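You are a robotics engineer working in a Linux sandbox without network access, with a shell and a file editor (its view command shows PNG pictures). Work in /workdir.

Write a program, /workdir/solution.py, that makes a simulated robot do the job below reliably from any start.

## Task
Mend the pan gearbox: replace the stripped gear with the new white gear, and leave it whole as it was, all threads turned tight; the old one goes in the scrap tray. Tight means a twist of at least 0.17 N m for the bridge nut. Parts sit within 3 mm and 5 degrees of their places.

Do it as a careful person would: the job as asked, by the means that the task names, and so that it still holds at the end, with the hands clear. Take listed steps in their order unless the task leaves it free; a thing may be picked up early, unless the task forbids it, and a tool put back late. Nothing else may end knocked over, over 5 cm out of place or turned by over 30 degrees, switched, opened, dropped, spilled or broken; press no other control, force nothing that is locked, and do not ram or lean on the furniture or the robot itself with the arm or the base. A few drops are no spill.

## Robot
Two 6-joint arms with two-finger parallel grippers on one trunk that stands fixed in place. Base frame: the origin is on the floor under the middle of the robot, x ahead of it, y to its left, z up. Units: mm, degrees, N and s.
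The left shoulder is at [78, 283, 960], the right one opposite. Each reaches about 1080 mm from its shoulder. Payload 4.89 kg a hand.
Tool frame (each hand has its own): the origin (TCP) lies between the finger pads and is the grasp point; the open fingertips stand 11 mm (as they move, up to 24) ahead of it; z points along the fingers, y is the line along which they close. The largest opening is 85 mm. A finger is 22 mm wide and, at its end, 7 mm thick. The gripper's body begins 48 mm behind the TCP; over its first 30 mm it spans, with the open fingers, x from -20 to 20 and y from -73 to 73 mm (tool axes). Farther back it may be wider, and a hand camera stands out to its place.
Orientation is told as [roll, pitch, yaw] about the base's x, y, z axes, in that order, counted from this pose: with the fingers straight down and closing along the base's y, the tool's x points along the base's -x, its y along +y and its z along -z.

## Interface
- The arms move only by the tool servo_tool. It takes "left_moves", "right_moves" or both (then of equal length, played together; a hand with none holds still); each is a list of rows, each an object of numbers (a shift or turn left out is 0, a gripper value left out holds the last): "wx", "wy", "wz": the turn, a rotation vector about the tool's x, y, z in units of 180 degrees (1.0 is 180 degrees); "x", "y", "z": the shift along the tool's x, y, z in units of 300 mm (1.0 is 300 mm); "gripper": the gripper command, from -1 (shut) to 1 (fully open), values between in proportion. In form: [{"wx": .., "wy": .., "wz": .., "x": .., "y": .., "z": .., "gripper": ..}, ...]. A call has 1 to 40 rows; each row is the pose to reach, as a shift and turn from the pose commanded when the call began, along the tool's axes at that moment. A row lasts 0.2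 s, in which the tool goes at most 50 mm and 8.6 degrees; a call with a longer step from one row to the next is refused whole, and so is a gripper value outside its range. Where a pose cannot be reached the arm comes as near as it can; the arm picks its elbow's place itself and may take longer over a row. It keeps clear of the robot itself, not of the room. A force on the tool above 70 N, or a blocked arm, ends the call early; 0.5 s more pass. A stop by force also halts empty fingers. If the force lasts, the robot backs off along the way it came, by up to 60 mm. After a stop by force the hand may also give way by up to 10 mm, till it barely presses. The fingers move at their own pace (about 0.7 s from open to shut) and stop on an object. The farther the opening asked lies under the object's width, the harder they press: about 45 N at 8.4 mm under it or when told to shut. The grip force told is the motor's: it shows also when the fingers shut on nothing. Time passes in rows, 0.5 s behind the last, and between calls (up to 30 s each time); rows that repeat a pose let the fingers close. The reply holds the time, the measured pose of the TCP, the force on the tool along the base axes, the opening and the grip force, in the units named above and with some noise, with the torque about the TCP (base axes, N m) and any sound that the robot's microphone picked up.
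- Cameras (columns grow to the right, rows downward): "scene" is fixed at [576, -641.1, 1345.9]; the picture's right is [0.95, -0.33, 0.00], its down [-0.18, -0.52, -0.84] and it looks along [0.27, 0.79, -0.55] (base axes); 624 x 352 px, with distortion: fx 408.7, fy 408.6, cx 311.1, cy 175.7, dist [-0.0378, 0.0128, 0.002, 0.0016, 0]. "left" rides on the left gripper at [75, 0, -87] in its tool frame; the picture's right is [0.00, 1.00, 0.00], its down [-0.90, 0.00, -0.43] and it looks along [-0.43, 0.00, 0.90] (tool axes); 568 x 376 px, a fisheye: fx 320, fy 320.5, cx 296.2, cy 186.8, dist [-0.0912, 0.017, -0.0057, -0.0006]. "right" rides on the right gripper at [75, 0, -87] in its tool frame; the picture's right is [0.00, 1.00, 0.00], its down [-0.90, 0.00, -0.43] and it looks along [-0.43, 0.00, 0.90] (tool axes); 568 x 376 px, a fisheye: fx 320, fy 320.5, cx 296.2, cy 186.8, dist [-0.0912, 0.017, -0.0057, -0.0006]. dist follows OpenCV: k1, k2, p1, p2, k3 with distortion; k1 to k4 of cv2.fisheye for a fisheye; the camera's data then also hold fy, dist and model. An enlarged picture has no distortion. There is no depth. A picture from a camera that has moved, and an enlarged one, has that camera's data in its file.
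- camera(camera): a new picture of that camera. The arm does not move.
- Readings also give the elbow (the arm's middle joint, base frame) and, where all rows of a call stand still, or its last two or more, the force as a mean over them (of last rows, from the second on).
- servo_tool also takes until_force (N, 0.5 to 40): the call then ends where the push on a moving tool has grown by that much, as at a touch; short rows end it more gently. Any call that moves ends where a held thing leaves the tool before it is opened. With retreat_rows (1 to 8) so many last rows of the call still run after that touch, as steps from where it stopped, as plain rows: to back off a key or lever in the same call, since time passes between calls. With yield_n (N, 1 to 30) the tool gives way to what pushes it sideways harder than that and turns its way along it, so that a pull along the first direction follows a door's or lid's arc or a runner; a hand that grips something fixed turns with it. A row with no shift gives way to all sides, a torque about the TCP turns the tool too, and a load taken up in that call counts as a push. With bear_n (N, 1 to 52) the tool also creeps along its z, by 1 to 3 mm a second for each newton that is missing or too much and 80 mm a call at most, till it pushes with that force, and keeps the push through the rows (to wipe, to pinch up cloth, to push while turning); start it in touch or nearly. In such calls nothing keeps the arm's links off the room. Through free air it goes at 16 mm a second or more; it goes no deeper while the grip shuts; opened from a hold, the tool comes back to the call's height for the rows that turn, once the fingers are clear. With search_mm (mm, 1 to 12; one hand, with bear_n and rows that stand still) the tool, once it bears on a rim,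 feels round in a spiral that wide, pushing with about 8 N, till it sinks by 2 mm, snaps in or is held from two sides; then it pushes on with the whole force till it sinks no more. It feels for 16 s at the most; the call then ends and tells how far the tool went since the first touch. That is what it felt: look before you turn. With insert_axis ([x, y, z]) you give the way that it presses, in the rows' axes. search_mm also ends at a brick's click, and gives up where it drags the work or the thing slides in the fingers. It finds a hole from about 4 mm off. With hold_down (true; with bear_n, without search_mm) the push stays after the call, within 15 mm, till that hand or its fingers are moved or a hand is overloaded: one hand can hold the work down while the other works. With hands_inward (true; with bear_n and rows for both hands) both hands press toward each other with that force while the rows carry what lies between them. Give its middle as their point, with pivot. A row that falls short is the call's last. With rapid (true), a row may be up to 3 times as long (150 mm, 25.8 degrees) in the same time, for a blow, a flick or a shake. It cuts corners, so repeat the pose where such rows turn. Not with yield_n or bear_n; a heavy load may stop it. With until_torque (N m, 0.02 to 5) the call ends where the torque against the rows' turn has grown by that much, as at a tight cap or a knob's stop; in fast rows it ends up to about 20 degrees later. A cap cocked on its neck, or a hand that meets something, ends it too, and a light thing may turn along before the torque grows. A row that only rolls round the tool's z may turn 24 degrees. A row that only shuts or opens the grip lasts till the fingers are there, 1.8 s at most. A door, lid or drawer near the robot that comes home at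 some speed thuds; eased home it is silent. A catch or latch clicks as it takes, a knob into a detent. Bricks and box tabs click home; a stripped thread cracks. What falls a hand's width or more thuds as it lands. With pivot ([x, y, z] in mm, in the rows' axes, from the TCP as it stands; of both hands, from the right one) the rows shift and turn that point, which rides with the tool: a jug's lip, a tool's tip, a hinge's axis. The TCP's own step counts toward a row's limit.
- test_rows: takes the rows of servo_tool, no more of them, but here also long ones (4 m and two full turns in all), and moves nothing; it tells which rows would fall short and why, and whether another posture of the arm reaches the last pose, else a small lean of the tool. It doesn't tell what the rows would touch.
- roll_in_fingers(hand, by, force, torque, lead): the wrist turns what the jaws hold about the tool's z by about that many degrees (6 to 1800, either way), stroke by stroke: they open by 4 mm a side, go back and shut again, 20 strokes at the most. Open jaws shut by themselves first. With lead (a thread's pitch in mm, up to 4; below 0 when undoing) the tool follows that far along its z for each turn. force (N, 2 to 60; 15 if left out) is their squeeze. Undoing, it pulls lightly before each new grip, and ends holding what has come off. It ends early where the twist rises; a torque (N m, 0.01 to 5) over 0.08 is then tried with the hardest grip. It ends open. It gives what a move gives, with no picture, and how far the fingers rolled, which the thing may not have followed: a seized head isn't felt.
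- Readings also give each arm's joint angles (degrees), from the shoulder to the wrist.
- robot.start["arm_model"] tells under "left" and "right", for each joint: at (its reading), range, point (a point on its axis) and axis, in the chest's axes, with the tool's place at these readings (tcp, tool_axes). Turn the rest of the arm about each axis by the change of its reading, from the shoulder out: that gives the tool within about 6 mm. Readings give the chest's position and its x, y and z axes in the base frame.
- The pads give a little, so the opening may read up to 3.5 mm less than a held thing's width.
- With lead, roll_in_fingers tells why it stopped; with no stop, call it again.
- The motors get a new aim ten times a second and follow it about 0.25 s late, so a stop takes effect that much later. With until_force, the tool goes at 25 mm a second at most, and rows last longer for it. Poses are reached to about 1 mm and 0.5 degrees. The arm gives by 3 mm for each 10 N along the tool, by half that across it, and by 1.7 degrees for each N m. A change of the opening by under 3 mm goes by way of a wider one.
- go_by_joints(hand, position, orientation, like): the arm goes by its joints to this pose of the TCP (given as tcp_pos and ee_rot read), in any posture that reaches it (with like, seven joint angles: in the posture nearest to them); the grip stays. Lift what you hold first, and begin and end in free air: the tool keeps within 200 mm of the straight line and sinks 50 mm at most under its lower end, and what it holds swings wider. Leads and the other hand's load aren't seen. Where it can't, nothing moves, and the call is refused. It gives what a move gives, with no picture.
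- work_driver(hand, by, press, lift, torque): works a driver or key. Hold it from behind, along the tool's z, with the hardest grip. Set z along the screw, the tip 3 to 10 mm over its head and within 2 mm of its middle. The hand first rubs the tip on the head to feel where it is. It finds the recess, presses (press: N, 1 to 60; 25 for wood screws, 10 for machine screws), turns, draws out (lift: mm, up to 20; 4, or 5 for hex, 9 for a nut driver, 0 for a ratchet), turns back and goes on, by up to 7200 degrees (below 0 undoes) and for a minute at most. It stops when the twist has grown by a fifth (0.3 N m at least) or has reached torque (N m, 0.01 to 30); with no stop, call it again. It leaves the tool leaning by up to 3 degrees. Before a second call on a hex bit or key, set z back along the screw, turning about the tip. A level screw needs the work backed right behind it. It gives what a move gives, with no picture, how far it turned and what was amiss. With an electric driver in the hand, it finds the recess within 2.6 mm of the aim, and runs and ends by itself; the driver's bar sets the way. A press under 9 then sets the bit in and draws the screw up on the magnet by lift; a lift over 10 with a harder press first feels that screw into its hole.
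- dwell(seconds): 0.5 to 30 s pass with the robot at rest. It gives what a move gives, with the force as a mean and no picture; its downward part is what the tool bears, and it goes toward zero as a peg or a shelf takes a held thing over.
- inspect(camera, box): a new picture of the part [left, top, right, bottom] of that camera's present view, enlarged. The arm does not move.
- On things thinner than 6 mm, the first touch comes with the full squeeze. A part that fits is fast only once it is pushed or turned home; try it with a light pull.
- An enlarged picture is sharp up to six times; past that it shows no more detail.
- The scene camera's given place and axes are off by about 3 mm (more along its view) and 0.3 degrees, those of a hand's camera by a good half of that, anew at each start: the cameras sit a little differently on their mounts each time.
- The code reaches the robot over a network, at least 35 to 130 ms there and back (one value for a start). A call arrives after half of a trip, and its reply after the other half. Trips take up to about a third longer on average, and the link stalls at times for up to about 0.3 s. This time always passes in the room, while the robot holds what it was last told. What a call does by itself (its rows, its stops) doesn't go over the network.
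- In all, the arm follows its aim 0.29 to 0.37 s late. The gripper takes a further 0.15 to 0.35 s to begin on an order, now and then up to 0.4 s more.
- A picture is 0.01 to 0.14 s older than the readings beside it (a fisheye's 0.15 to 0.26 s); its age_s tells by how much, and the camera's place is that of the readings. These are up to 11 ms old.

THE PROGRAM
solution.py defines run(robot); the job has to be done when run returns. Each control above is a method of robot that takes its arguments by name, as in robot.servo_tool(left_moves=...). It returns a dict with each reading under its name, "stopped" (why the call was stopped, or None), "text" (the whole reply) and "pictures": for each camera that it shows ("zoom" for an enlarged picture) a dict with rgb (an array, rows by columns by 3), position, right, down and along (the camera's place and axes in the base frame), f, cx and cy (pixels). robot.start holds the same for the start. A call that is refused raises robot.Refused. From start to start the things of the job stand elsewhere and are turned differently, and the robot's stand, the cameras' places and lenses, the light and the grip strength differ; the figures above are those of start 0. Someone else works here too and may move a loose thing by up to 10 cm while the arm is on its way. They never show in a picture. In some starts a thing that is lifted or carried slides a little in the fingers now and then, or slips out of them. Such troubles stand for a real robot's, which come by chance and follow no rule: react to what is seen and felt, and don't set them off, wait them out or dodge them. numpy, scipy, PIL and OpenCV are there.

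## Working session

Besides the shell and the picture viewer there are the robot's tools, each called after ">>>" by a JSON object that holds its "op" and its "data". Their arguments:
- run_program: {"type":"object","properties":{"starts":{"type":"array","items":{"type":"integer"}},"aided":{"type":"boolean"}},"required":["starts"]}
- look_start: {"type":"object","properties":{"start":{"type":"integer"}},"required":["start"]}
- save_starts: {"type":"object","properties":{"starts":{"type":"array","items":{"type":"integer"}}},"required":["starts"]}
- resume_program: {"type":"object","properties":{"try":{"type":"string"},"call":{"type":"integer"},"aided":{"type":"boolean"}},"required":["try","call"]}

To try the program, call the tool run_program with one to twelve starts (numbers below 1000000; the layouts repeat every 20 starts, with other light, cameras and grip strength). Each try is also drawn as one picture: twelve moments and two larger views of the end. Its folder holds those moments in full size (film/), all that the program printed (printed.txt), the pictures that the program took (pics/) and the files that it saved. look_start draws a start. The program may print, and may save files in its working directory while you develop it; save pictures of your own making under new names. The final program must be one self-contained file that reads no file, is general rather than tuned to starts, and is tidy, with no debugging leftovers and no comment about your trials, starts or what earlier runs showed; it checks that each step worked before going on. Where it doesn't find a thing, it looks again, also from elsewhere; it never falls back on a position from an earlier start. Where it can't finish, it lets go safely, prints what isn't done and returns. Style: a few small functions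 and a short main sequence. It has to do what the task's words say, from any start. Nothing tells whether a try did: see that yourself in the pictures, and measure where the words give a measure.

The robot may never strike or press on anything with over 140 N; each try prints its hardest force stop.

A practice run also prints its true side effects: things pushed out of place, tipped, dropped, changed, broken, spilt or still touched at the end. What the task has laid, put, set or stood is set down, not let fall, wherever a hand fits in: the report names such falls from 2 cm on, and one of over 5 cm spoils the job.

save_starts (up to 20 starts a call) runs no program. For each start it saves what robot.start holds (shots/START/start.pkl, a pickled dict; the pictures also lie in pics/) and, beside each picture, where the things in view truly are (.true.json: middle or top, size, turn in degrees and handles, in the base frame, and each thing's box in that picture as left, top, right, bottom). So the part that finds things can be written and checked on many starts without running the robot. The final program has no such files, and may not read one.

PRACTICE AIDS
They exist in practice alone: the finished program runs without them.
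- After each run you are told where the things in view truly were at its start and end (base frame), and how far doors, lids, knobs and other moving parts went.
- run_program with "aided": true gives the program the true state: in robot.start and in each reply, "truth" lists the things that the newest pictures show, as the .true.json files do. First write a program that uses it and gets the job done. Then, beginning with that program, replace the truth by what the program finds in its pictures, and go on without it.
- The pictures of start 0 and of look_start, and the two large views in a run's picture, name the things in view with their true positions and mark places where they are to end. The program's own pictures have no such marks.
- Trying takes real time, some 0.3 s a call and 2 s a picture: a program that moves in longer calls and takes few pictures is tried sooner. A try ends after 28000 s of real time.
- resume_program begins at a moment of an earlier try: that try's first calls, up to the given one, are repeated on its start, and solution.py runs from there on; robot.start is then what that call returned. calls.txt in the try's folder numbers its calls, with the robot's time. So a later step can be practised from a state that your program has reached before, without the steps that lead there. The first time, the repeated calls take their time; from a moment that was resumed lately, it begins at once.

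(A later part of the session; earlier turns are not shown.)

```bash
cd /workdir; ls; ls dev; wc -l dev/main.py; sed -n 1,330p dev/main.py
```

```text
dev
pics
runs
shots
solution.py
start0
aided1.py
aided2.py
aided2_log.py
crop.py
d8.pkl
data.py
drop.py
ds.py
ed.py
exs.py
lg
lib0.py
main.py
main_010.py
mk
mock.py
mock2.py
mont.py
t_ex.py
t_survey.py
vis0.py
vis1.py
wrap.py
922 dev/main.py
"""Mend the pan gearbox: take it apart, swap the stripped gear for the white one and build it up again.

Units are mm, degrees, N and N m. A tool pose is x, y, z, roll, pitch, yaw. A thing's pose is the x, y, z of
the middle of its foot, its tilt (the x and y of a level rotation vector) and its yaw.
"""
from contextlib import suppress
from dataclasses import dataclass, replace
from itertools import chain, product

import cv2
import numpy as np
from scipy import ndimage
from scipy.spatial.transform import Rotation

MAT, BOARD, TRAY_FLOOR, DECK = 740.0, 749.0, 753.0, 804.0
TRAVEL = 892.0  # a part pinched at this height passes over the gearbox
PINCH = 6.0  # the pinch point lies this far behind the fingertips
THREAD = 6.3  # turns of a bridge nut, at 1 mm each
TIGHT = 0.19
BOARD_HALF = (170, 350)
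UP = np.array([0.0, 0.0, 1.0])
TABLE = np.stack(np.meshgrid(np.arange(580, 1141, 2.0), np.arange(-560, 561, 2.0), BOARD, indexing="ij"), -1)[:, :, 0]
RANDOM = np.random.default_rng(0)


class Mishap(Exception):
    """A step went wrong and can be tried again."""


class Stuck(Exception):
    """The job cannot go on."""


# ---------------------------------------------------------------- geometry

def norm(vectors):
    return np.linalg.norm(vectors, axis=-1)


def wrap(angle, period=360):
    return (angle + period / 2) % period - period / 2


def heading(yaw):
    yaw = np.radians(yaw)
    return np.stack([np.cos(yaw), np.sin(yaw), 0 * yaw], -1)


def bearing(vectors):
    return np.degrees(np.arctan2(vectors[..., 1], vectors[..., 0]))


def around(count, phase=0.0):
    return heading((np.arange(count) + phase) * 360 / count)


def raised(pose, by):
    return pose + by * np.eye(len(pose))[2]


def over(point):
    return np.r_[point[:2], TRAVEL]


def upright(point, level, yaw):
    return np.r_[point[:2], level, 0, 0, yaw]


def tool_axes(angles):
    return Rotation.from_euler("xyz", angles, degrees=True).as_matrix() * [-1, 1, -1]


def thing_axes(pose):
    tilt, yaw = (Rotation.from_rotvec(pose[..., 3:] * mask, degrees=True) for mask in (1 - UP, UP))
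    return (tilt * yaw).as_matrix()


def pinch_offset(opening):
    """The pinch point in the tool frame: the fingers swing forward as they close."""
    return UP * (57 * np.sqrt(1 - (opening / 114 - 0.078) ** 2) - 33 - PINCH)


def hand_hull(opening):
    """Points on the outside of the fingers, the body and the camera, in tool axes from the pinch point."""
    y = opening / 2
    corners = [(5, y, 6), (5, y + 7, 6), (11, y + 8, 0), (11, y + 14, -12), (13, y + 26, -32), (20, y + 42, -60),
               (40, 42, -85), (50, 50, -150)]
    return np.array([(a * i, b * j, c) for a, b, c in corners for i in (-1, 0, 1) for j in (-1, 1)]
                    + list(product((60, 80, 100), (-22, 0, 22), (-88,))), float)


# ---------------------------------------------------------------- the things
# A shape is a table of edge samples: point, direction, the way it faces, and the range of the cosine between
# that way and the line of sight in which it shows.

ALWAYS, FACE, CREASE, CONTOUR = (-2, 2), (0.15, 2), (-0.5, 2), (-0.09, 0.09)


def edges(points, along, facing, seen):
    return np.c_[np.hstack(np.broadcast_arrays(points, along, facing)), np.tile(seen, (len(points), 1))]


def line(start, end, count):
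    way = np.subtract(end, start)
    return edges(np.linspace(start, end, count), way / norm(way), UP, ALWAYS)


def oblong(x, y, z, count, corner):
    return np.vstack([np.r_[line((corner - x, s * y, z), (x - corner, s * y, z), count),
                            line((s * x, corner - y, z), (s * x, y - corner, z), count // 2)] for s in (-1, 1)])


def rings(radius, z, count, side=1, places=(0,)):
    out = around(count)
    return np.vstack([edges(at + radius * out + z * UP, np.cross(UP, out), side * UP, FACE) for at in places])


def holes(radius, low, high, count, places=(0,)):
    return np.r_[rings(radius, low, count, -1, places), rings(radius, high, count, 1, places)]


def ribs(radius, heights, count, seen=FACE):
    return np.vstack([edges(radius * around(count) + z * UP, UP, around(count), seen) for z in heights])


def drum(radius, low, high):
    out = around(24)
    return np.vstack([edges(radius * out + z * UP, np.cross(UP, out), (out + side * UP) / 2 ** 0.5, CREASE)
                      for z, side in ((low, -1), (high, 1))]
                     + [ribs(radius, np.linspace(low, high, 4)[1:3], 36, CONTOUR)])


def cog(radius, low, high, teeth):
    flanks = around(2 * teeth, 0.5)
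    return np.vstack([edges(radius * flanks + z * UP, flanks, side * UP, FACE) for z, side in ((low, -1), (high, 1))]
                     + [ribs(radius, [(low + high) / 2], teeth)])


WINDOWS = holes(2.9, 0, 8.2, 8, 16.4 * around(6))  # the six holes in a gear
FINGERS = np.vstack([line((x0, s * y0, z0), (x1, s * y1, z1), 12) for s in (-1, 1) for x0, y0, z0, x1, y1, z1 in (
    (-10, 42.5, -20, -10, 42.5, 3), (-4, 42.5, 10.5, 6, 42.5, 10.5), (10, 43.5, 9, 10, 48.5, 9), (12, 50, -24, 12, 50, 5))])


@dataclass(eq=False)
class Thing:
    name: str
    outline: np.ndarray  # its shape from afar
    detail: np.ndarray  # its shape from close by
    clarity: float  # how well that shape fits a picture of it
    skin: np.ndarray  # points that show its colour
    colour: tuple  # logs of red / green, blue / green and green
    solids: list  # rounded blocks: x, half length, half width, rounding, top
    period: float  # it looks the same after this turn
    seat: tuple = None  # a part's place: along the gearbox, its height, the height where it comes free
    grip: tuple = None  # width and fingertip height, when upright
    body: tuple = None  # width and middle height of its widest piece
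    pose: np.ndarray = None
    seated: bool = False

    @property
    def tilted(self):
        return norm(self.pose[3:5]) > 3

    @property
    def size(self):
        return self.solids[0][1] + self.solids[0][3]

    def gap(self, points):
        """How far each point keeps from the thing; a little above it is as good as far beside it."""
        x, y, z = np.moveaxis((points - self.pose[:3]) @ thing_axes(self.pose), -1, 0)
        return np.min([np.maximum(np.hypot((abs(x - at) - a).clip(0), (abs(y) - b).clip(0)) - r, 8 * (z - top))
                       for at, a, b, r, top in self.solids], 0)


def round_part(name, radius, low, high, top, detail, clarity, colour, period, seat, grip):
    outline = np.r_[drum(radius, low, high), WINDOWS] if "gear" in name else drum(radius, low, high)
    return Thing(name, outline, detail, clarity, 0.8 * radius * around(16, 0.5) + high * UP, colour,
                 [(0, 0, 0, radius, high), (0, 0, 0, min(radius, 9), top)], period, seat, grip,
                 (2 * radius, (low + high) / 2))


def make_parts():
    """The white gear, then the parts of the gearbox in the order in which they go on."""
    wheel = np.r_[cog(25.2, 0, 8.2, 42), WINDOWS]
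    gear = np.r_[wheel, cog(8.4, 8.2, 18, 14), holes(2.8, 0, 18, 12)]
    output = np.r_[wheel, rings(8.9, 15, 16), rings(3.4, 29, 10), ribs(3.9, (18, 22, 26), 36, CONTOUR)]
    collar = np.r_[drum(6.35, 0, 14.5), holes(3, 0, 14.5, 16)]
    nut = np.r_[rings(12.1, 14, 36), rings(12.1, 4, 36, -1), ribs(12.3, (6.5, 11.5), 24), holes(3.2, 0, 14, 16)]
    hub = np.r_[drum(17, 7.5, 16), holes(1.2, 7.5, 16, 6, 12 * around(8))]
    bar = oblong(96.8, 14.9, 5, 20, 8)
    bores = [holes(r, 0, 5, 8, [u * heading(0)]) for u, r in ((-85, 3.4), (-36.2, 3.2), (-2.6, 3.1), (31, 5), (85, 3.4))]
    white = round_part("white gear", 25.2, 0, 8, 18, gear, 0.55, (0.04, -0.08, 5.2), 60, (-36.2, 806, 843), (17, 9))
    nut = round_part("bridge nut", 12.3, 4, 14, 14, nut, 0.7, (0.27, -0.96, 4.8), 15, (-85, 844, 851), (25, 2))
    return [white,
            replace(white, name="stripped gear", colour=(0.23, -0.54, 4.7)),
            round_part("spacer collar", 6.35, 0, 14.5, 14.5, collar, 0.95, (-0.27, 0.44, 4.3), 15,
                       (-36.2, 824, 843), (12.5, 1.5)),
            replace(white, name="black gear", clarity=0.4, colour=(0.05, -0.05, 3.95), seat=(-2.6, 815, 843)),
            round_part("output gear", 25.2, 0, 8, 29, output, 0.5, (0.04, -0.08, 4.9), 60, (31, 824, 842), (8, 16)),
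            Thing("bridge", bar, np.vstack([bar, *bores]), 0.9, np.array(list(product(range(-90, 91, 20), (-9, 9), [5]))),
                  (0.03, -0.04, 4.15), [(0, 82, 0, 15, 5)], 360, (0, 839, 853), (30, -5), (30, 2.5)),
            nut,
            replace(nut, seat=(85, 844, 851)),
            round_part("turntable hub", 17, 7.5, 16, 16, hub, 1.05, (0.96, -0.13, 4.1), 45, (31, 845, 853), (34, 2))]


def make_frame():
    base, deck = oblong(105, 54.3, 8, 16, 4), oblong(96.8, 33, 55, 24, 2)
    screws = rings(2.75, 55.5, 6, 1, np.array(list(product((-88, 88), (-25, 25), [0]))))
    solids = [(0, 97, 47, 8, 8), (0, 89, 25, 8, 55), (-85, 0, 0, 6, 102), (85, 0, 0, 6, 102), (-2.6, 33.6, 0, 3, 94)]
    return Thing("gearbox", np.r_[base, deck], np.r_[base, deck, screws], 0.55, None, None, solids, 180)


def make_tray():
    shape = np.r_[oblong(54, 41.5, 20, 24, 8), oblong(48.5, 36, 4, 12, 8)]
    return Thing("scrap tray", shape, shape, 0.8, None, None, [(0, 47, 35, 8, 20)], 180)


# ---------------------------------------------------------------- seeing

def project(picture, points):
    """The pixels at which points show, in a fisheye picture or an enlarged one."""
    axes = np.c_[picture["right"], picture["down"], picture["along"]].astype(np.float32)
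    x, y, z = np.moveaxis(np.float32(points - picture["position"]) @ axes, -1, 0)
    if "dist" in picture:
        radius = np.hypot(x, y) + 1e-6
        angle = np.arctan2(radius, z)
        z = radius / angle / np.polyval(np.float32([*picture["dist"][::-1], 1]), angle * angle)
    return np.float32(np.stack([picture["cx"] + picture["f"] * x / z,
                                picture["cy"] + picture.get("fy", picture["f"]) * y / z], -1))


def edge_field(picture, pixel, finest, blur):
    """Edge directions as doubled-angle vectors, weighed against the contrast round about."""
    tone = np.log(np.float32(picture["rgb"]) + 20)
    tone = cv2.GaussianBlur(2.5 * tone - 1.5 * tone.mean(-1, keepdims=True), (0, 0), max(0.7, finest / pixel))
    gx, gy = (cv2.Scharr(tone, -1, *way, scale=1 / 32 / min(pixel, 0.4) * (finest / 0.2) ** 0.5) for way in ((1, 0), (0, 1)))
    field = np.dstack([(gx * gx - gy * gy).sum(-1), (2 * gx * gy).sum(-1)])
    energy = norm(field)
    field /= np.sqrt(energy * (cv2.GaussianBlur(energy, (0, 0), max(1.5 / pixel, 4)) + 0.08 ** 2) + 1e-12)[..., None]
    return cv2.GaussianBlur(field, (0, 0), blur / pixel)


def rate(thing, shape, poses, picture, field):
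    """How well the thing, at each of the poses, fits the picture: about 1 where it is, about 0 elsewhere."""
    axes, middles = np.float32(thing_axes(poses)).transpose(0, 2, 1), np.float32(poses[:, None, :3])
    points, along, facing = (np.float32(shape[:, i:i + 3]) @ axes for i in (0, 3, 6))
    points += middles
    sight = np.float32(picture["position"]) - points
    cosine = np.einsum("ijk,ijk->ij", sight, facing) / np.sqrt(np.einsum("ijk,ijk->ij", sight, sight))
    seen = (shape[:, 9] < cosine) & (cosine < shape[:, 10])
    pixels = project(picture, points)
    u, v = np.moveaxis(project(picture, points + along) - pixels, -1, 0)
    expected = (seen / (u * u + v * v + 1e-6))[..., None] * np.dstack([v * v - u * u, -2 * u * v])
    found = seen[..., None] * cv2.remap(field, pixels, None, cv2.INTER_LINEAR)
    count = seen.sum(1).clip(np.diff(shape[:, 9:].clip(-1, 1)).sum() / 2) + 5
    drift = expected.sum(1, keepdims=True) / (seen.sum(1)[:, None, None] + 1)  # what any straight edge would match
    score = np.einsum("ijk,ijk->i", expected - np.float32(drift), found) / count
    if thing.colour:
        rgb = cv2.remap(picture["rgb"], project(picture, thing.skin @ axes + middles), None, cv2.INTER_LINEAR)
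        red, green, blue = np.moveaxis(np.log(rgb + 8.0), -1, 0)
        leeway = (0.25, 0.3, 1.2) + np.abs(thing.colour) * (0.15, 0.15, 0)
        off = norm((np.dstack([red - green, blue - green, green]) - thing.colour) / leeway)
        score *= (1 / (1 + off ** 4)).mean(1)
    return score / thing.clarity


def fit(thing, pictures, poses, spread, coarse=(), fine=(1.6, 0.8, 0.4), shun=()):
    """Climb from many poses at once, with ever less blur, first on the outline and then on the detail.

    Gives the best pose and its score.
    """
    def judge(trials):
        allowed = np.all([norm(trials[:, :2] - place[:2]) > 15 for place in shun], 0)
        return allowed * np.concatenate([np.mean([rate(thing, shape, batch, *view) for view in views], 0)
                                         for batch in np.array_split(trials, len(trials) // 200 + 1)])

    for shape, finest, blur in [(thing.outline, 0.9, b) for b in coarse] + [(thing.detail, 0.2, b) for b in fine]:
        middle = np.median(poses[:, :3], 0)
        views = [(p, edge_field(p, norm(middle - p["position"]) / p["f"], finest, blur)) for p in pictures]
        scores = judge(poses)
        for step in blur * np.array([1, 0.8, 0.6, 0.4, 0.2]):
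            poses = poses[np.argsort(-scores)[:np.clip(len(poses) * 3 // 4, 4, 400)]]
            trials = poses[:, None] + RANDOM.normal(size=(len(poses), max(8, 240 // len(poses)), 6)) * spread * step
            trials[:, 0] = poses
            scores = judge(trials.reshape(-1, 6)).reshape(len(poses), -1)
            poses, scores = trials[range(len(poses)), scores.argmax(1)], scores.max(1)
    return poses[scores.argmax()], scores.max()


def refit(thing, pictures, pose):
    """Fit the thing near a pose, keeping its height and tilt."""
    turn = min(thing.period / 2, 30) if thing.size < 30 else 4
    seeds = pose + RANDOM.uniform(-1, 1, (120, 6)) * [5, 5, 0, 0, 0, turn]
    return fit(thing, pictures, np.r_[[pose] * 4, seeds], [1, 1, 0, 0, 0, 60 / thing.size])


def lying(thing, places, fallen):
    """Random poses of a thing that rests on each of the places: upright, or fallen any way."""
    poses = np.c_[places, np.zeros((len(places), 2)), RANDOM.uniform(-180, 180, len(places))]
    if fallen:
        most = 90 if thing.name in ("bridge", "spacer collar") else 180  # these two look the same upside down
        tilts = RANDOM.uniform(0, 1.1 * most, (len(places), 1)).clip(0, most)
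        poses[:, 3:5] = tilts * heading(RANDOM.uniform(0, 360, len(places)))[:, :2]
        poses[:, 2] -= (thing_axes(poses)[:, 2] @ thing.detail[:, :3].T).min(1)
    return poses


def best_lie(thing, pictures, poses, **stages):
    """The best fit from poses that are all upright, and stay so, or that may tilt."""
    free = np.array([1, 1, bool(thing.seat), *[poses[:, 3:5].any()] * 2, 1])
    return fit(thing, pictures, poses, free * np.r_[1, 1, 0.7, [50 / thing.size] * 3], **stages)


def bare_board(picture):
    """Where on TABLE the picture shows plain, empty board."""
    plan = cv2.remap(picture["rgb"], project(picture, TABLE), None, cv2.INTER_LINEAR)
    tone = np.log(cv2.GaussianBlur(np.float32(plan), (0, 0), 1) + 10)
    plain = np.hypot(*np.gradient(tone, axis=(0, 1))).max(-1) < 0.02
    patches, count = ndimage.label(ndimage.binary_opening(plain, iterations=2))
    return patches == 1 + np.argmax(ndimage.sum(plan[..., 2] ** 3.0, patches, range(1, count + 1)))


# ---------------------------------------------------------------- an arm

class Arm:
    def __init__(self, robot, side):
        self.robot, self.side, self.reply = robot, side, robot.start
        self.sign = 1 if side == "left" else -1
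        self.aim = self.pose  # the pose that the motors were last given
```

```bash
cd /workdir; sed -n 330,680p dev/main.py
```

```text
        self.aim = self.pose  # the pose that the motors were last given
        self.offset = pinch_offset(85)  # from the TCP to the pinch point of the part in hand
        self.holding, self.parked, self.heard = False, False, ""
        self.lens = dict(robot.start["pictures"][side], position=np.array([75.0, 0, -87]), right=(0, 1, 0),
                         down=(-0.903, 0, -0.43), along=(-0.43, 0, 0.903))  # the camera, in the tool frame

    def read(self, name):
        return np.array(self.reply[f"{self.side}_{name}"])

    @property
    def pose(self):
        return np.r_[self.read("tcp_pos"), self.read("ee_rot")]

    @property
    def pinch(self):
        return self.pose[:3] + tool_axes(self.pose[3:]) @ self.offset

    def at(self, point, angles):
        """The tool pose that puts the pinch point at a point."""
        return np.r_[point - tool_axes(angles) @ self.offset, angles]

    def reaches(self, points, angles, spare=5):
        """Whether the arm can bring the pinch point there, with the wrist within its turn."""
        fingers = tool_axes(angles)[..., 2]
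        wrist = points - 259 * fingers - (60, 420 * self.sign, 960)
        way = bearing(wrist) + self.sign * np.degrees(np.arcsin(134 / norm(wrist[..., :2]).clip(134)))
        link = np.cross(fingers, heading(way + 90))
        wrist = wrist - 100 * link / norm(link)[..., None]
        yaw = np.asarray(angles)[..., 2]
        return (np.hypot((wrist * heading(way)).sum(-1), wrist[..., 2]) < 817 - spare) & (abs(yaw - way) < 162) & (abs(yaw) < 172)

    def lean_needed(self, points):
        """How far the hand has to lean out to work at the points."""
        above = points * (1 - UP) + TRAVEL * UP
        outward = bearing(above.reshape(-1, 3).mean(0) - (60, 420 * self.sign, 0))
        return np.min([np.where(self.reaches(above, (0, -lean, outward), 8 + lean), lean, 99) for lean in (0, 15, 30)], 0)

    def play(self, steps, **options):
        """Run rows of (tool pose, opening or None); tell whether they ran to their end."""
        axes, rows = tool_axes(self.aim[3:]), []
        for pose, opening in steps:
            turn = Rotation.from_matrix(axes.T @ tool_axes(pose[3:])).as_rotvec() / np.pi
            row = dict(zip(("x", "y", "z", "wx", "wy", "wz"), np.r_[(pose - self.aim)[:3] @ axes / 300, turn].round(7).tolist()))
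            rows.append(row if opening is None else dict(row, gripper=float(min(opening, 85)) / 42.5 - 1))
        self.reply = self.robot.servo_tool(**{f"{self.side}_moves": rows}, **options)
        self.heard += "".join(line for line in self.reply["text"].splitlines() if line.startswith("heard"))
        path = np.array([self.aim] + [pose for pose, _ in steps])
        short = "out of reach" in self.reply["text"]
        if short or "bear_n" in options or "now the measured one" in self.reply["text"]:
            self.aim = self.pose
        elif self.reply["stopped"]:
            path = np.concatenate(np.linspace(path[:-1], path[1:], 100))
            self.aim = path[norm(path - self.pose).argmin()]
        else:
            self.aim = path[-1]
        if self.holding and self.read("opening") < 2.5:
            self.holding = False
            raise Mishap("it is not in the fingers")
        if short and norm(self.aim - path[-1]) > 3:
            raise Mishap("it is out of reach")
        return not self.reply["stopped"]

    def glide(self, goal, opening=None, step=45, rest=0, **options):
        """Go straight toward a pose; tell whether nothing stopped the hand."""
        way = goal - self.aim
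        count = int(max(norm(way[:3]) / step, abs(way[3:]).sum() / 8.4)) + 1
        if count + rest > 40:
            return self.glide(goal - way / 2, opening, step, **options) and self.glide(goal, opening, step, rest, **options)
        return self.play([(self.aim + way * min(i / count, 1), opening) for i in range(1, count + rest + 1)], **options)

    def move(self, goal, opening=None, rest=0):
        if not (self.glide(goal, opening, rest=rest) or "left the tool" in self.reply["text"] and self.glide(goal, opening, rest=rest)):
            raise Mishap("the arm was stopped on its way")

    def travel(self, point, angles, opening=None, rest=0):
        """Take the pinch point to a point, drawing the hand in on the way if it has to turn at full stretch."""
        if not self.reaches(np.linspace(self.pinch, point), np.linspace(self.aim[3:], angles), 0).all():
            for end, turned in ((self.pinch, self.aim[3:]), (point, angles)):
                self.move(self.at(np.r_[min(end[0], 700), end[1:]], turned))
        self.move(self.at(point, angles), opening, rest)

    def feel(self, goal, step=2.5, force=4):
        """Creep toward a pose; tell whether the hand met something."""
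        return not self.glide(goal, step=step, until_force=force)

    def settle(self, goal, within=0.6):
        """Work off what the hand is off from a pose that it has been sent to."""
        for _ in range(6):
            miss = self.pose - goal
            if max(norm(miss[:2]), 0.7 * abs(miss[2]), 1.5 * abs(miss[3:]).max()) < within:
                return
            self.aim = goal + 0.6 * miss.clip(-8, 8)
            self.move(goal, rest=1)

    def rise(self):
        if self.pinch[2] < TRAVEL - 4:
            self.move(raised(self.aim, TRAVEL - self.pinch[2]))

    def shut(self):
        self.holding = True
        self.play([(self.aim, 0)])

    def open(self, opening):
        self.holding = False
        self.play([(self.aim, opening)]) or self.play([(self.aim, opening)])

    def park(self):
        if not self.parked:
            self.rise()
            self.move(np.array([460.0, 310 * self.sign, 1000, 0, 0, 0]))
            self.parked = True

    def look(self, point=None, half=0):
        """A whole picture, or one enlarged to so many mm each way round a point."""
        axes = tool_axes(self.pose[3:])
        if point is None:
            picture = self.robot.camera(camera=self.side)["pictures"][self.side]
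        else:
            point = (point - self.pose[:3]) @ axes
            size = np.array(self.lens["rgb"].shape[1::-1])
            half = np.clip(self.lens["f"] * half / norm(point - self.lens["position"]), size[0] / 12, size[1] / 2)
            middle = np.clip(project(self.lens, point), half, size - half)
            box = np.r_[middle - half, middle + half].round().astype(int).tolist()
            picture = self.robot.inspect(camera=self.side, box=box)["pictures"]["zoom"]
        return dict(picture, position=self.pose[:3] + axes @ self.lens["position"])

    def calibrate(self, picture):
        """Find how the camera sits on its mount from where it sees the open fingers."""
        fingers = Thing("fingers", FINGERS, FINGERS, 1, None, None, [], 360)
        seeds = RANDOM.normal(size=(200, 6)) * [2, 2, 2, 0, 0, 0]
        pose, score = fit(fingers, [self.lens, dict(self.lens, rgb=picture["rgb"])], seeds, [1, 1, 1, 0, 0, 0])
        if score < 0.6:
            raise Stuck(f"the {self.side} camera does not show its fingers")
        self.lens["position"] = self.lens["position"] - pose[:3]


# ---------------------------------------------------------------- the bench: what lies where

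class Bench:
    def __init__(self, robot):
        self.arms = [Arm(robot, "left"), Arm(robot, "right")]
        self.frame, self.tray, self.parts = make_frame(), make_tray(), make_parts()
        self.room = self.middle = None  # the free space round each place of TABLE; the middle of the board

    def use(self, arm):
        self.arms[arm is self.arms[0]].park()
        self.arm, arm.parked = arm, False
        arm.rise()

    def others(self, thing):
        return [t for t in (self.frame, self.tray, *self.parts) if t is not thing and t.pose is not None]

    def seat(self, part):
        return upright(self.frame.pose[:3] + part.seat[0] * heading(self.frame.pose[5]), part.seat[1], self.frame.pose[5])

    def shift_frame(self, by):
        self.frame.pose = self.frame.pose + by
        for part in self.parts:
            if part.seated:
                part.pose = self.seat(part)

    def survey(self):
        """Look the table over with both hands: the free board, the gearbox, the tray and the white gear."""
        pictures = []
        for arm in self.arms:
            arm.move(np.array([700.0, 200 * arm.sign, 1100, 0, -10, 0]), 85, rest=3)
            arm.calibrate(arm.look())
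            pictures.append(arm.look())
        self.room = 2 * ndimage.distance_transform_edt(bare_board(pictures[0]) | bare_board(pictures[1])) + 4
        self.middle = np.percentile(TABLE[self.room > 4], (1, 99), 0).mean(0)
        white, *built, hub = self.parts
        self.search(hub, self.middle, self.candidates(hub, pictures, self.middle, BOARD_HALF))
        yaws = range(-180, 180)
        poses = np.array([upright(hub.pose[:3] - hub.seat[0] * heading(yaw), BOARD, yaw) for yaw in yaws])
        self.frame.pose = fit(self.frame, pictures, poses, [0.3, 0.3, 0, 0, 0, 0.3], fine=(3, 1))[0]
        for part in (*built, hub):
            part.seated = True
        self.shift_frame(0)
        for thing in (self.tray, white):
            self.search(thing, self.middle, self.candidates(thing, pictures, self.middle, BOARD_HALF))

    def view(self, point, height, back, aside):
        """Bring a hand's camera over a point, as near as an arm gets."""
        for short, arm in product(range(back, 900, 30), sorted(self.arms, key=lambda arm: arm is not self.arm)):
            place = np.r_[point[0] - short, np.clip(point[1], self.middle[1] - 290, self.middle[1] + 290) + aside, height]
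            if arm.reaches(place, (0, -10, 0)) and (arm is self.arm or short > back + 60 and not self.arm.holding):
                self.use(arm)
                return arm.travel(place, (0, -10, 0), None if arm.holding else 85, rest=3)

    def lookalikes(self, thing):
        return [t.pose for t in self.others(thing) if t.seat and t.period == thing.period
                and norm(np.subtract(t.colour, thing.colour)) < 0.35]

    def candidates(self, thing, pictures, centre, reach):
        """The likeliest poses of a thing within reach of a point: upright, then fallen."""
        places = np.c_[centre[:2] + RANDOM.uniform(-1, 1, (25000, 2)) * reach, np.full(25000, BOARD)]
        if self.frame.pose is None:
            places[:, 2] = thing.seat[1]
        elif thing.seat:
            atop = self.frame.gap(places + 50 * UP) < 0
            places[atop, 2] = RANDOM.uniform(DECK, 846, atop.sum())
        for fallen in (False, True) if thing.seat else [False]:
            yield best_lie(thing, pictures, lying(thing, places, fallen), coarse=(2, 1.2, 0.7), fine=(),
                           shun=self.lookalikes(thing))

    def sweep(self, thing, near):
        """Candidates from one part of the table after another, beginning round a point."""
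        tiles = [self.middle + (x, y, 0) for x, y in product((-90, 90), (-330, -110, 110, 330))]
        for centre in [near[:3]] + sorted(tiles, key=lambda tile: norm(tile - near[:3])):
            self.view(centre, 1010, 70, 0)
            picture = self.arm.look(np.r_[centre[:2], BOARD + 20], 150 + thing.size)
            yield from self.candidates(thing, [picture], centre, 150)

    def examine(self, thing, guess):
        """Look at a likely place from two sides; give the pose that fits there and its score."""
        pictures = []
        for aside in (-55, 55):
            self.view(guess, 930 + thing.size, 20 if guess[2] < DECK - 20 else -20, aside)
            pictures.append(self.arm.look(guess[:3] + 8 * UP, thing.size + 45))
        if not thing.seat:
            return refit(thing, pictures, guess)
        fits = []
        for fallen, count in ((False, 2000), (True, 6000)):
            poses = lying(thing, np.zeros((count, 3)), fallen)
            poses[:, :3] = guess[:3] + RANDOM.normal(size=(count, 3)) * (7, 7, 10)
            if thing.period == 360:
                poses[:, 5] = guess[5] + RANDOM.normal(0, 5, count) + RANDOM.choice((0, 180), count)
            fits.append(best_lie(thing, pictures, poses, coarse=(2.5, 1.2), fine=(0.8, 0.4), shun=self.lookalikes(thing)))
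        pose, score = max(fits, key=lambda found: found[1])
        level = min((MAT, BOARD, TRAY_FLOOR, DECK, thing.seat[1]), key=lambda z: abs(z - pose[2]))
        flat, flat_score = refit(thing, pictures, upright(pose, level, pose[5]))
        return (flat, flat_score) if flat_score > 0.9 * score else (pose, score)

    def search(self, thing, near, first=()):
        """Find a thing: at the candidates given, else round a point, else anywhere on the table."""
        for guess, promise in chain(first, self.sweep(thing, near)):
            if promise > 0.3:
                pose, score = self.examine(thing, guess)
                if score > 0.55:
                    thing.pose = pose
                    return
        raise Stuck(f"the {thing.name} is nowhere to be seen")

    def confirm(self, part):
        """Measure a part from where the hand is; it has to be about where it was thought to be."""
        pose, score = refit(part, [self.arm.look(part.pose[:3] + 8 * UP, part.size + 22)], part.pose)
        if score < 0.65 or norm(pose[:2] - part.pose[:2]) > 9:
            raise Mishap("it is not where it was")
        part.pose = pose

    def stayed(self, thing):
        """Whether the gearbox or the tray still stands where it stood; if not, find it again."""
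        before = thing.pose
        if fit(thing, [self.arm.look()], before[None], [0.4, 0.4, 0, 0, 0, 0.3], fine=(1, 0.6))[1] > 0.6:
            return True
        self.search(thing, before, [(before, 1)])
        shift, thing.pose = thing.pose - before, before
        shift[5] = wrap(shift[5], 180)
        if norm(shift) > 3:
            thing.pose = before + shift
            self.shift_frame(0)
        return norm(shift) <= 3

    def sits(self, part):
        """Whether a part, as last measured, is at its place in the gearbox."""
        off = part.pose - self.seat(part)
        return norm(off[:3]) < 2.5 and not part.tilted and (part.period < 360 or abs(wrap(off[5])) < 3)

    def learn_frame(self, part):
        """A seated part, seen from close by, tells the gearbox's place better than its outline does."""
        pose, off = part.pose, (part.pose - self.seat(part))[:3]
        turn = np.degrees(off @ heading(self.frame.pose[5] + 90) * part.seat[0] / 85 ** 2)
        self.shift_frame(upright(off, 0, turn) / 2)
        part.pose = pose

    def free_spot(self, part, bound_for):
        """A clear place on the board for a part, easy to reach from where it is and for where it goes next."""
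        bridge, others = self.parts[5], self.others(part)
        if bridge.seated and part is not bridge:
            others.append(replace(bridge, pose=self.free_spot(bridge, bridge.pose)))
        room = np.min([self.room] + [thing.gap(TABLE) for thing in others], 0)
        spots = TABLE[::3, ::3].reshape(-1, 3)
        cost = 0.04 * norm(spots - part.pose[:3]) + (60 - self.frame.gap(spots)).clip(0) / 3
        for end in (part.pose[:3], bound_for[:3]):
            leans = [np.maximum(arm.lean_needed(spots), 0.9 * arm.lean_needed(end)) for arm in self.arms]
            cost += np.min(leans, 0) ** 2 / 15
        choices = []
        for yaw in range(-90, 90, 15) if part is bridge else [0]:
            probes = spots[:, None] + np.linspace(-1, 1, 11)[:, None] * part.solids[0][1] * heading(yaw) - TABLE[0, 0]
            margin = ndimage.map_coordinates(room, probes.T[:2] / 2, order=0).min(0) - part.body[0] / 2
            total = cost + (22 - margin).clip(0) ** 2 / 8 + 1000 * (margin < 2)
            choices.append((total.min(), yaw, total.argmin()))
        _, yaw, best = min(choices)
        return upright(spots[best], BOARD, yaw)


# ---------------------------------------------------------------- choosing how to hold a part

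def hold_of(part):
    """The width that the fingers close on and the pinch point's height on the part's axis."""
    return part.body if part.tilted else (part.grip[0], part.grip[1] + PINCH)


def pinch_point(part, pose):
    return pose[:3] + thing_axes(pose)[:, 2] * hold_of(part)[1]


def stances(bench, arm, part, pose, yaw):
    """Tool angles for holding a part at a pose, with what each costs in lean, crowding and reach."""
    rolls = (0, -25, 25) if part.tilted and part.period == 360 else [0]
    angles = np.array(list(product(rolls, range(-45, 61, 15), wrap(yaw + np.arange(0, 360, 15)))), float)
    axes, point = tool_axes(angles), pinch_point(part, pose)
    hull = point + hand_hull(hold_of(part)[0] + 12) @ axes.transpose(0, 2, 1)
    gap = np.min([thing.gap(hull).min(1) for thing in bench.others(part)], 0)
    cost = 0.02 * norm(angles[:, :2]) ** 2 + abs(angles[:, 2]) / 60 + 4 * (6 - gap).clip(0, 14)
    spare = 5 + abs(angles[:, 1]) * (part.name == "bridge nut")
    wrist_aside = abs(point[1] - 259 * axes[:, 1, 2] - bench.middle[1])
    fine = (arm.reaches(over(point), angles, spare) & (axes[:, 0, 2] > -0.3) & (hull[:, 24:, 2].min(1) > BOARD)
            & (wrist_aside < BOARD_HALF[1] + 40))
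    return angles, np.where(fine, cost, np.inf)


def plan(bench, part, goal, period, whim):
    """The cheapest way to take a part to a pose in one go: cost, arm, tool angles at the pick and at the goal."""
    own, choices = thing_axes(part.pose), []
    square = own[:, 0 if part.period == 360 else 2]  # the fingers have to close square to this
    yaw = bearing(square) if part.tilted else part.pose[5]
    for arm in bench.arms:
        picks, pick_cost = stances(bench, arm, part, part.pose, yaw)
        puts, put_cost = stances(bench, arm, part, goal, goal[5])
        pick_cost += whim * RANDOM.random(len(picks)) + np.where(abs(tool_axes(picks)[:, :, 1] @ square) < 0.1, 0, np.inf)
        tilt = np.degrees(np.arccos(((own[:, 2] @ tool_axes(picks)) @ (UP @ tool_axes(puts)).T).clip(-1, 1)))
        cost = pick_cost[:, None] + put_cost + 0.1 * tilt ** 2 + 3 * (arm is not bench.arm)
        cost[abs(wrap((picks[:, 2:] - yaw) - (puts[:, 2] - goal[5]), period)) > 1] = np.inf
        if goal[2] > DECK or not part.tilted:
            cost[tilt > 3] = np.inf
        pick, put = np.unravel_index(cost.argmin(), cost.shape)
        choices.append((cost.min(), arm, picks[pick], puts[put]))
    return min(choices, key=lambda choice: choice[0])


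def route(bench, part, target, whim):
    """Where a part goes next, and how: to its target if one hand can do that well, else to a spot on the board."""
    end = upright(target.pose, TRAY_FLOOR, 0) if target is bench.tray else bench.seat(part)
    spot = bench.free_spot(part, end)
    if target is bench.tray or target and not part.tilted:
        cost, arm, pick, put = plan(bench, part, end, 15 if target is bench.tray else part.period, whim)
        if cost < np.inf and (target is bench.tray or abs(put[1]) <= 15 or norm(spot[:3] - part.pose[:3]) < 40):
            return end, arm, pick, put
    cost, arm, pick, put = plan(bench, part, spot, 180 if part.period == 360 else 15, whim)
```

```bash
cd /workdir; sed -n 680,1100p dev/main.py
```

```text
    cost, arm, pick, put = plan(bench, part, spot, 180 if part.period == 360 else 15, whim)
    if cost == np.inf:
        raise Stuck(f"the {part.name} is out of reach")
    spot[5] = part.pose[5] + put[2] - pick[2]
    return spot, arm, pick, put


# ---------------------------------------------------------------- the nuts

def swing(arm):
    """The lowest and the highest yaw to which the hand can turn about the upright through its pinch point."""
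    yaws = np.arange(-170.0, 171, 5)
    runs = ndimage.label(arm.reaches(arm.pinch + 8 * UP, np.c_[0 * yaws, 0 * yaws + arm.aim[4], yaws], 3))[0]
    return yaws[runs == runs[runs > 0][abs(yaws[runs > 0] - arm.aim[5]).argmin()]][[0, -1]]


def spin(arm, yaw, lead=1, **options):
    """Turn about the upright through the pinch point, climbing by the lead for each turn."""
    point, lean, start = arm.aim[:3] + tool_axes(arm.aim[3:]) @ arm.offset, arm.aim[4], arm.aim[5]
    yaws = np.linspace(start, yaw, int(abs(yaw - start) / (8.3 if lean else 23.5)) + 2)[1:]
    return arm.play([(arm.at(point + UP * lead * (y - start) / 360, (0, lean, y)), None) for y in yaws[:40]], **options)


def regrip(arm, nut, yaw):
    """Let go of a nut, turn the hand and take hold again, centred on the nut."""
    arm.open(nut.grip[0] + 10)
    spin(arm, yaw, 0)
    arm.settle(arm.at(pinch_point(nut, nut.pose), arm.aim[3:]), 1.1)
    arm.shut()


def on_thread(arm):
    """Try the nut in hand with a light pull."""
    start = arm.aim
    caught = arm.feel(raised(start, 5), 1)
    if caught:
        arm.move(start)
    return caught


def unscrew(arm, nut):
    low, high = swing(arm)
    start = nut.pose[2]
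    while nut.pose[2] < nut.seat[1] + THREAD - 0.7 or on_thread(arm):
        if nut.pose[2] > start + THREAD + 3:
            raise Mishap("it does not come off")
        regrip(arm, nut, low)
        spin(arm, high)
        nut.pose = raised(nut.pose, (high - low) / 360)


def is_tight(arm):
    """Turn on by single degrees and read the twist that the nut bears."""
    twists = []
    for _ in range(6):
        spin(arm, arm.aim[5] - 1.2)
        twists.append(arm.read("torque")[2])
    return np.mean(twists[2:]) > TIGHT


def screw_on(arm, nut, goal):
    low, high = swing(arm)
    for _ in range(3):
        spin(arm, high, 0)
        goal = arm.at(pinch_point(nut, nut.pose), arm.aim[3:])
        meet(arm, nut, goal)
        arm.move(raised(arm.aim, -1.2))
        spin(arm, low)
        if on_thread(arm):
            break
    else:
        raise Mishap("the thread does not take")
    left = THREAD - (high - low) / 360
    while left > -3:
        nut.pose = upright(nut.pose, nut.seat[1] + max(left, 0), nut.pose[5])
        regrip(arm, nut, high)
        stiff = not spin(arm, low + 8, until_torque=0.2)
        left -= (high - arm.aim[5]) / 360
        if (stiff or left < 0) and is_tight(arm):
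            nut.pose[2] = nut.seat[1]
            return
    raise Mishap("it does not come tight")


# ---------------------------------------------------------------- handling a part

def pick_up(bench, part, angles):
    arm, width = bench.arm, hold_of(part)[0]
    arm.offset = pinch_offset(width)
    point = pinch_point(part, part.pose)
    clear = min(45 if part.tilted else 30, TRAVEL - point[2])
    arm.travel(over(point), angles, width + 14)
    arm.move(arm.at(point + clear * UP, angles), rest=3)
    bench.confirm(part)
    if part.seated:
        bench.learn_frame(part)
    goal = arm.at(pinch_point(part, part.pose), angles)
    arm.move(raised(goal, clear - 8), rest=1)
    arm.settle(raised(goal, clear - 8), 1)
    if arm.feel(goal, 4, 5):
        arm.move(raised(arm.aim, 1.5))
    else:
        arm.settle(goal)
    part.seated = False
    arm.shut()
    if not part.tilted and abs(arm.read("opening") - width) > 4:
        arm.open(width + 14)
        raise Mishap("the fingers closed on something else")
    arm.offset = (pinch_point(part, part.pose) - arm.pose[:3]) @ tool_axes(arm.pose[3:]) * [1, 0, 1]
    if part.name == "bridge nut" and not part.tilted and norm((part.pose - bench.seat(part))[:2]) < 4:
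        unscrew(arm, part)
    if part.pose[2] > DECK - 10 and arm.feel(raised(arm.aim, max(part.seat[2] + 3 - part.pose[2], 3)), 5, 20):
        arm.move(raised(arm.aim, -3))
        arm.open(width + 14)
        raise Mishap("it is caught")
    arm.rise()


def set_down(arm, goal, clear):
    """Lower what the hand holds until it touches."""
    arm.move(raised(goal, clear))
    if not arm.feel(raised(goal, -14)):
        raise Mishap("there is nothing to set it on")


def meet(arm, part, goal):
    """Line the part in hand up just over its pin and lower it until it touches."""
    above = raised(goal, part.seat[2] - part.seat[1] + 2.5)
    if arm.feel(above, 3):
        above[2] = arm.pose[2] + 3
        arm.move(above)
    arm.settle(above)
    arm.feel(raised(goal, -4))


def push_on(arm, part, goal):
    """Slide the part in hand down its pin; the hub has to snap on."""
    arm.heard = ""
    meet(arm, part, goal)
    for force in (10, 16):
        height = arm.pose[2] - goal[2]
        if "snap" in arm.heard or height < 1.2 and part.name != "turntable hub":
            return
        arm.play([(arm.aim, None)] * 3, bear_n=force, search_mm=3, insert_axis=(-UP @ tool_axes(arm.aim[3:])).tolist())
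    if "snap" not in arm.heard and (part.name == "turntable hub" or arm.pose[2] - goal[2] > part.seat[2] - part.seat[1] - 4):
        raise Mishap("it does not go on")


def carry(bench, part, target, whim):
    """Take a part one step toward its target and see that it lies there."""
    pose, arm, pick, put = route(bench, part, target, whim)
    bench.use(arm)
    pick_up(bench, part, pick)
    point, tilted = pinch_point(part, pose), part.tilted
    opening = hold_of(part)[0] + (25 if tilted else 12)
    arm.travel(over(point), put, rest=2)
    if pose[2] > BOARD and not bench.stayed(target):
        raise Mishap(f"the {target.name} has been moved")
    if norm(arm.pinch - over(point)) > 8:
        arm.travel(over(point), put)
    part.pose = pose
    if pose[2] < DECK:
        set_down(arm, arm.at(point, put), 40 if tilted else 18)
    elif part.name == "bridge nut":
        screw_on(arm, part, arm.at(point, put))
    else:
        push_on(arm, part, arm.at(point, put))
    arm.open(opening)
    arm.move(raised(arm.aim, 25), rest=2)
    bench.confirm(part)
    part.seated = bench.sits(part)


def put_away(bench, part):
    """Set the part down on the board if the hand still holds it."""
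    arm = bench.arm
    if arm.holding:
        part.pose = upright(arm.pinch, BOARD, 0)
        part.pose = bench.free_spot(part, part.pose)
        angles = np.r_[arm.aim[3:5], part.pose[5]] if abs(arm.aim[4]) < 5 else arm.aim[3:]
        arm.rise()
        arm.travel(over(part.pose), angles)
        set_down(arm, arm.at(pinch_point(part, part.pose), angles), 40)
        arm.open(part.body[0] + 12)


def recover(bench, part):
    """After a mishap: empty the hand and find the part again."""
    put_away(bench, part)
    near = bench.arm.pinch
    bench.search(part, near, [(part.pose, norm(part.pose[:2] - near[:2]) < 30)])
    part.seated = bench.sits(part) and (part.seated or part.name not in ("bridge nut", "turntable hub"))


def arrived(bench, part, target):
    if target is bench.tray:
        return target.gap(part.pose[:3]) < 0 and part.pose[2] < TRAY_FLOOR + 3
    return part.seated if target else part.pose[2] < DECK - 15


def bring(bench, part, target):
    """Bring a part to its seat in the gearbox, into the tray or, with no target, off the gearbox onto the table."""
    mishaps, lost = [], False
    for _ in range(12):
        try:
            if lost:
                recover(bench, part)
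            else:
                carry(bench, part, target, 6 * len(mishaps))
        except Mishap as mishap:
            mishaps.append(str(mishap))
            lost = True
        else:
            if arrived(bench, part, target):
                return
            lost = False
    raise Stuck(f"the {part.name} does not get there: {'; '.join(mishaps)}")


def withdraw(bench, part):
    """Let go of the part, if it is still held, and take the hands clear."""
    with suppress(Mishap, bench.arm.robot.Refused):
        put_away(bench, part)
    with suppress(Mishap, bench.arm.robot.Refused):
        bench.arm.park()


def run(robot):
    bench = Bench(robot)
    white, stripped, *rest = bench.parts
    steps = ([(f"take off the {part.name}", part, None) for part in reversed(rest)]
             + [("scrap the stripped gear", stripped, bench.tray)]
             + [(f"fit the {part.name}", part, bench.frame) for part in (white, *rest)])
    part = None
    try:
        bench.survey()
        while steps:
            _, part, target = steps[0]
            bring(bench, part, target)
            del steps[0]
    except (Stuck, Mishap, robot.Refused) as reason:
        print(f"Stopped: {reason}. Not done: {', '.join(step[0] for step in steps)}.")
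    withdraw(bench, part)
```

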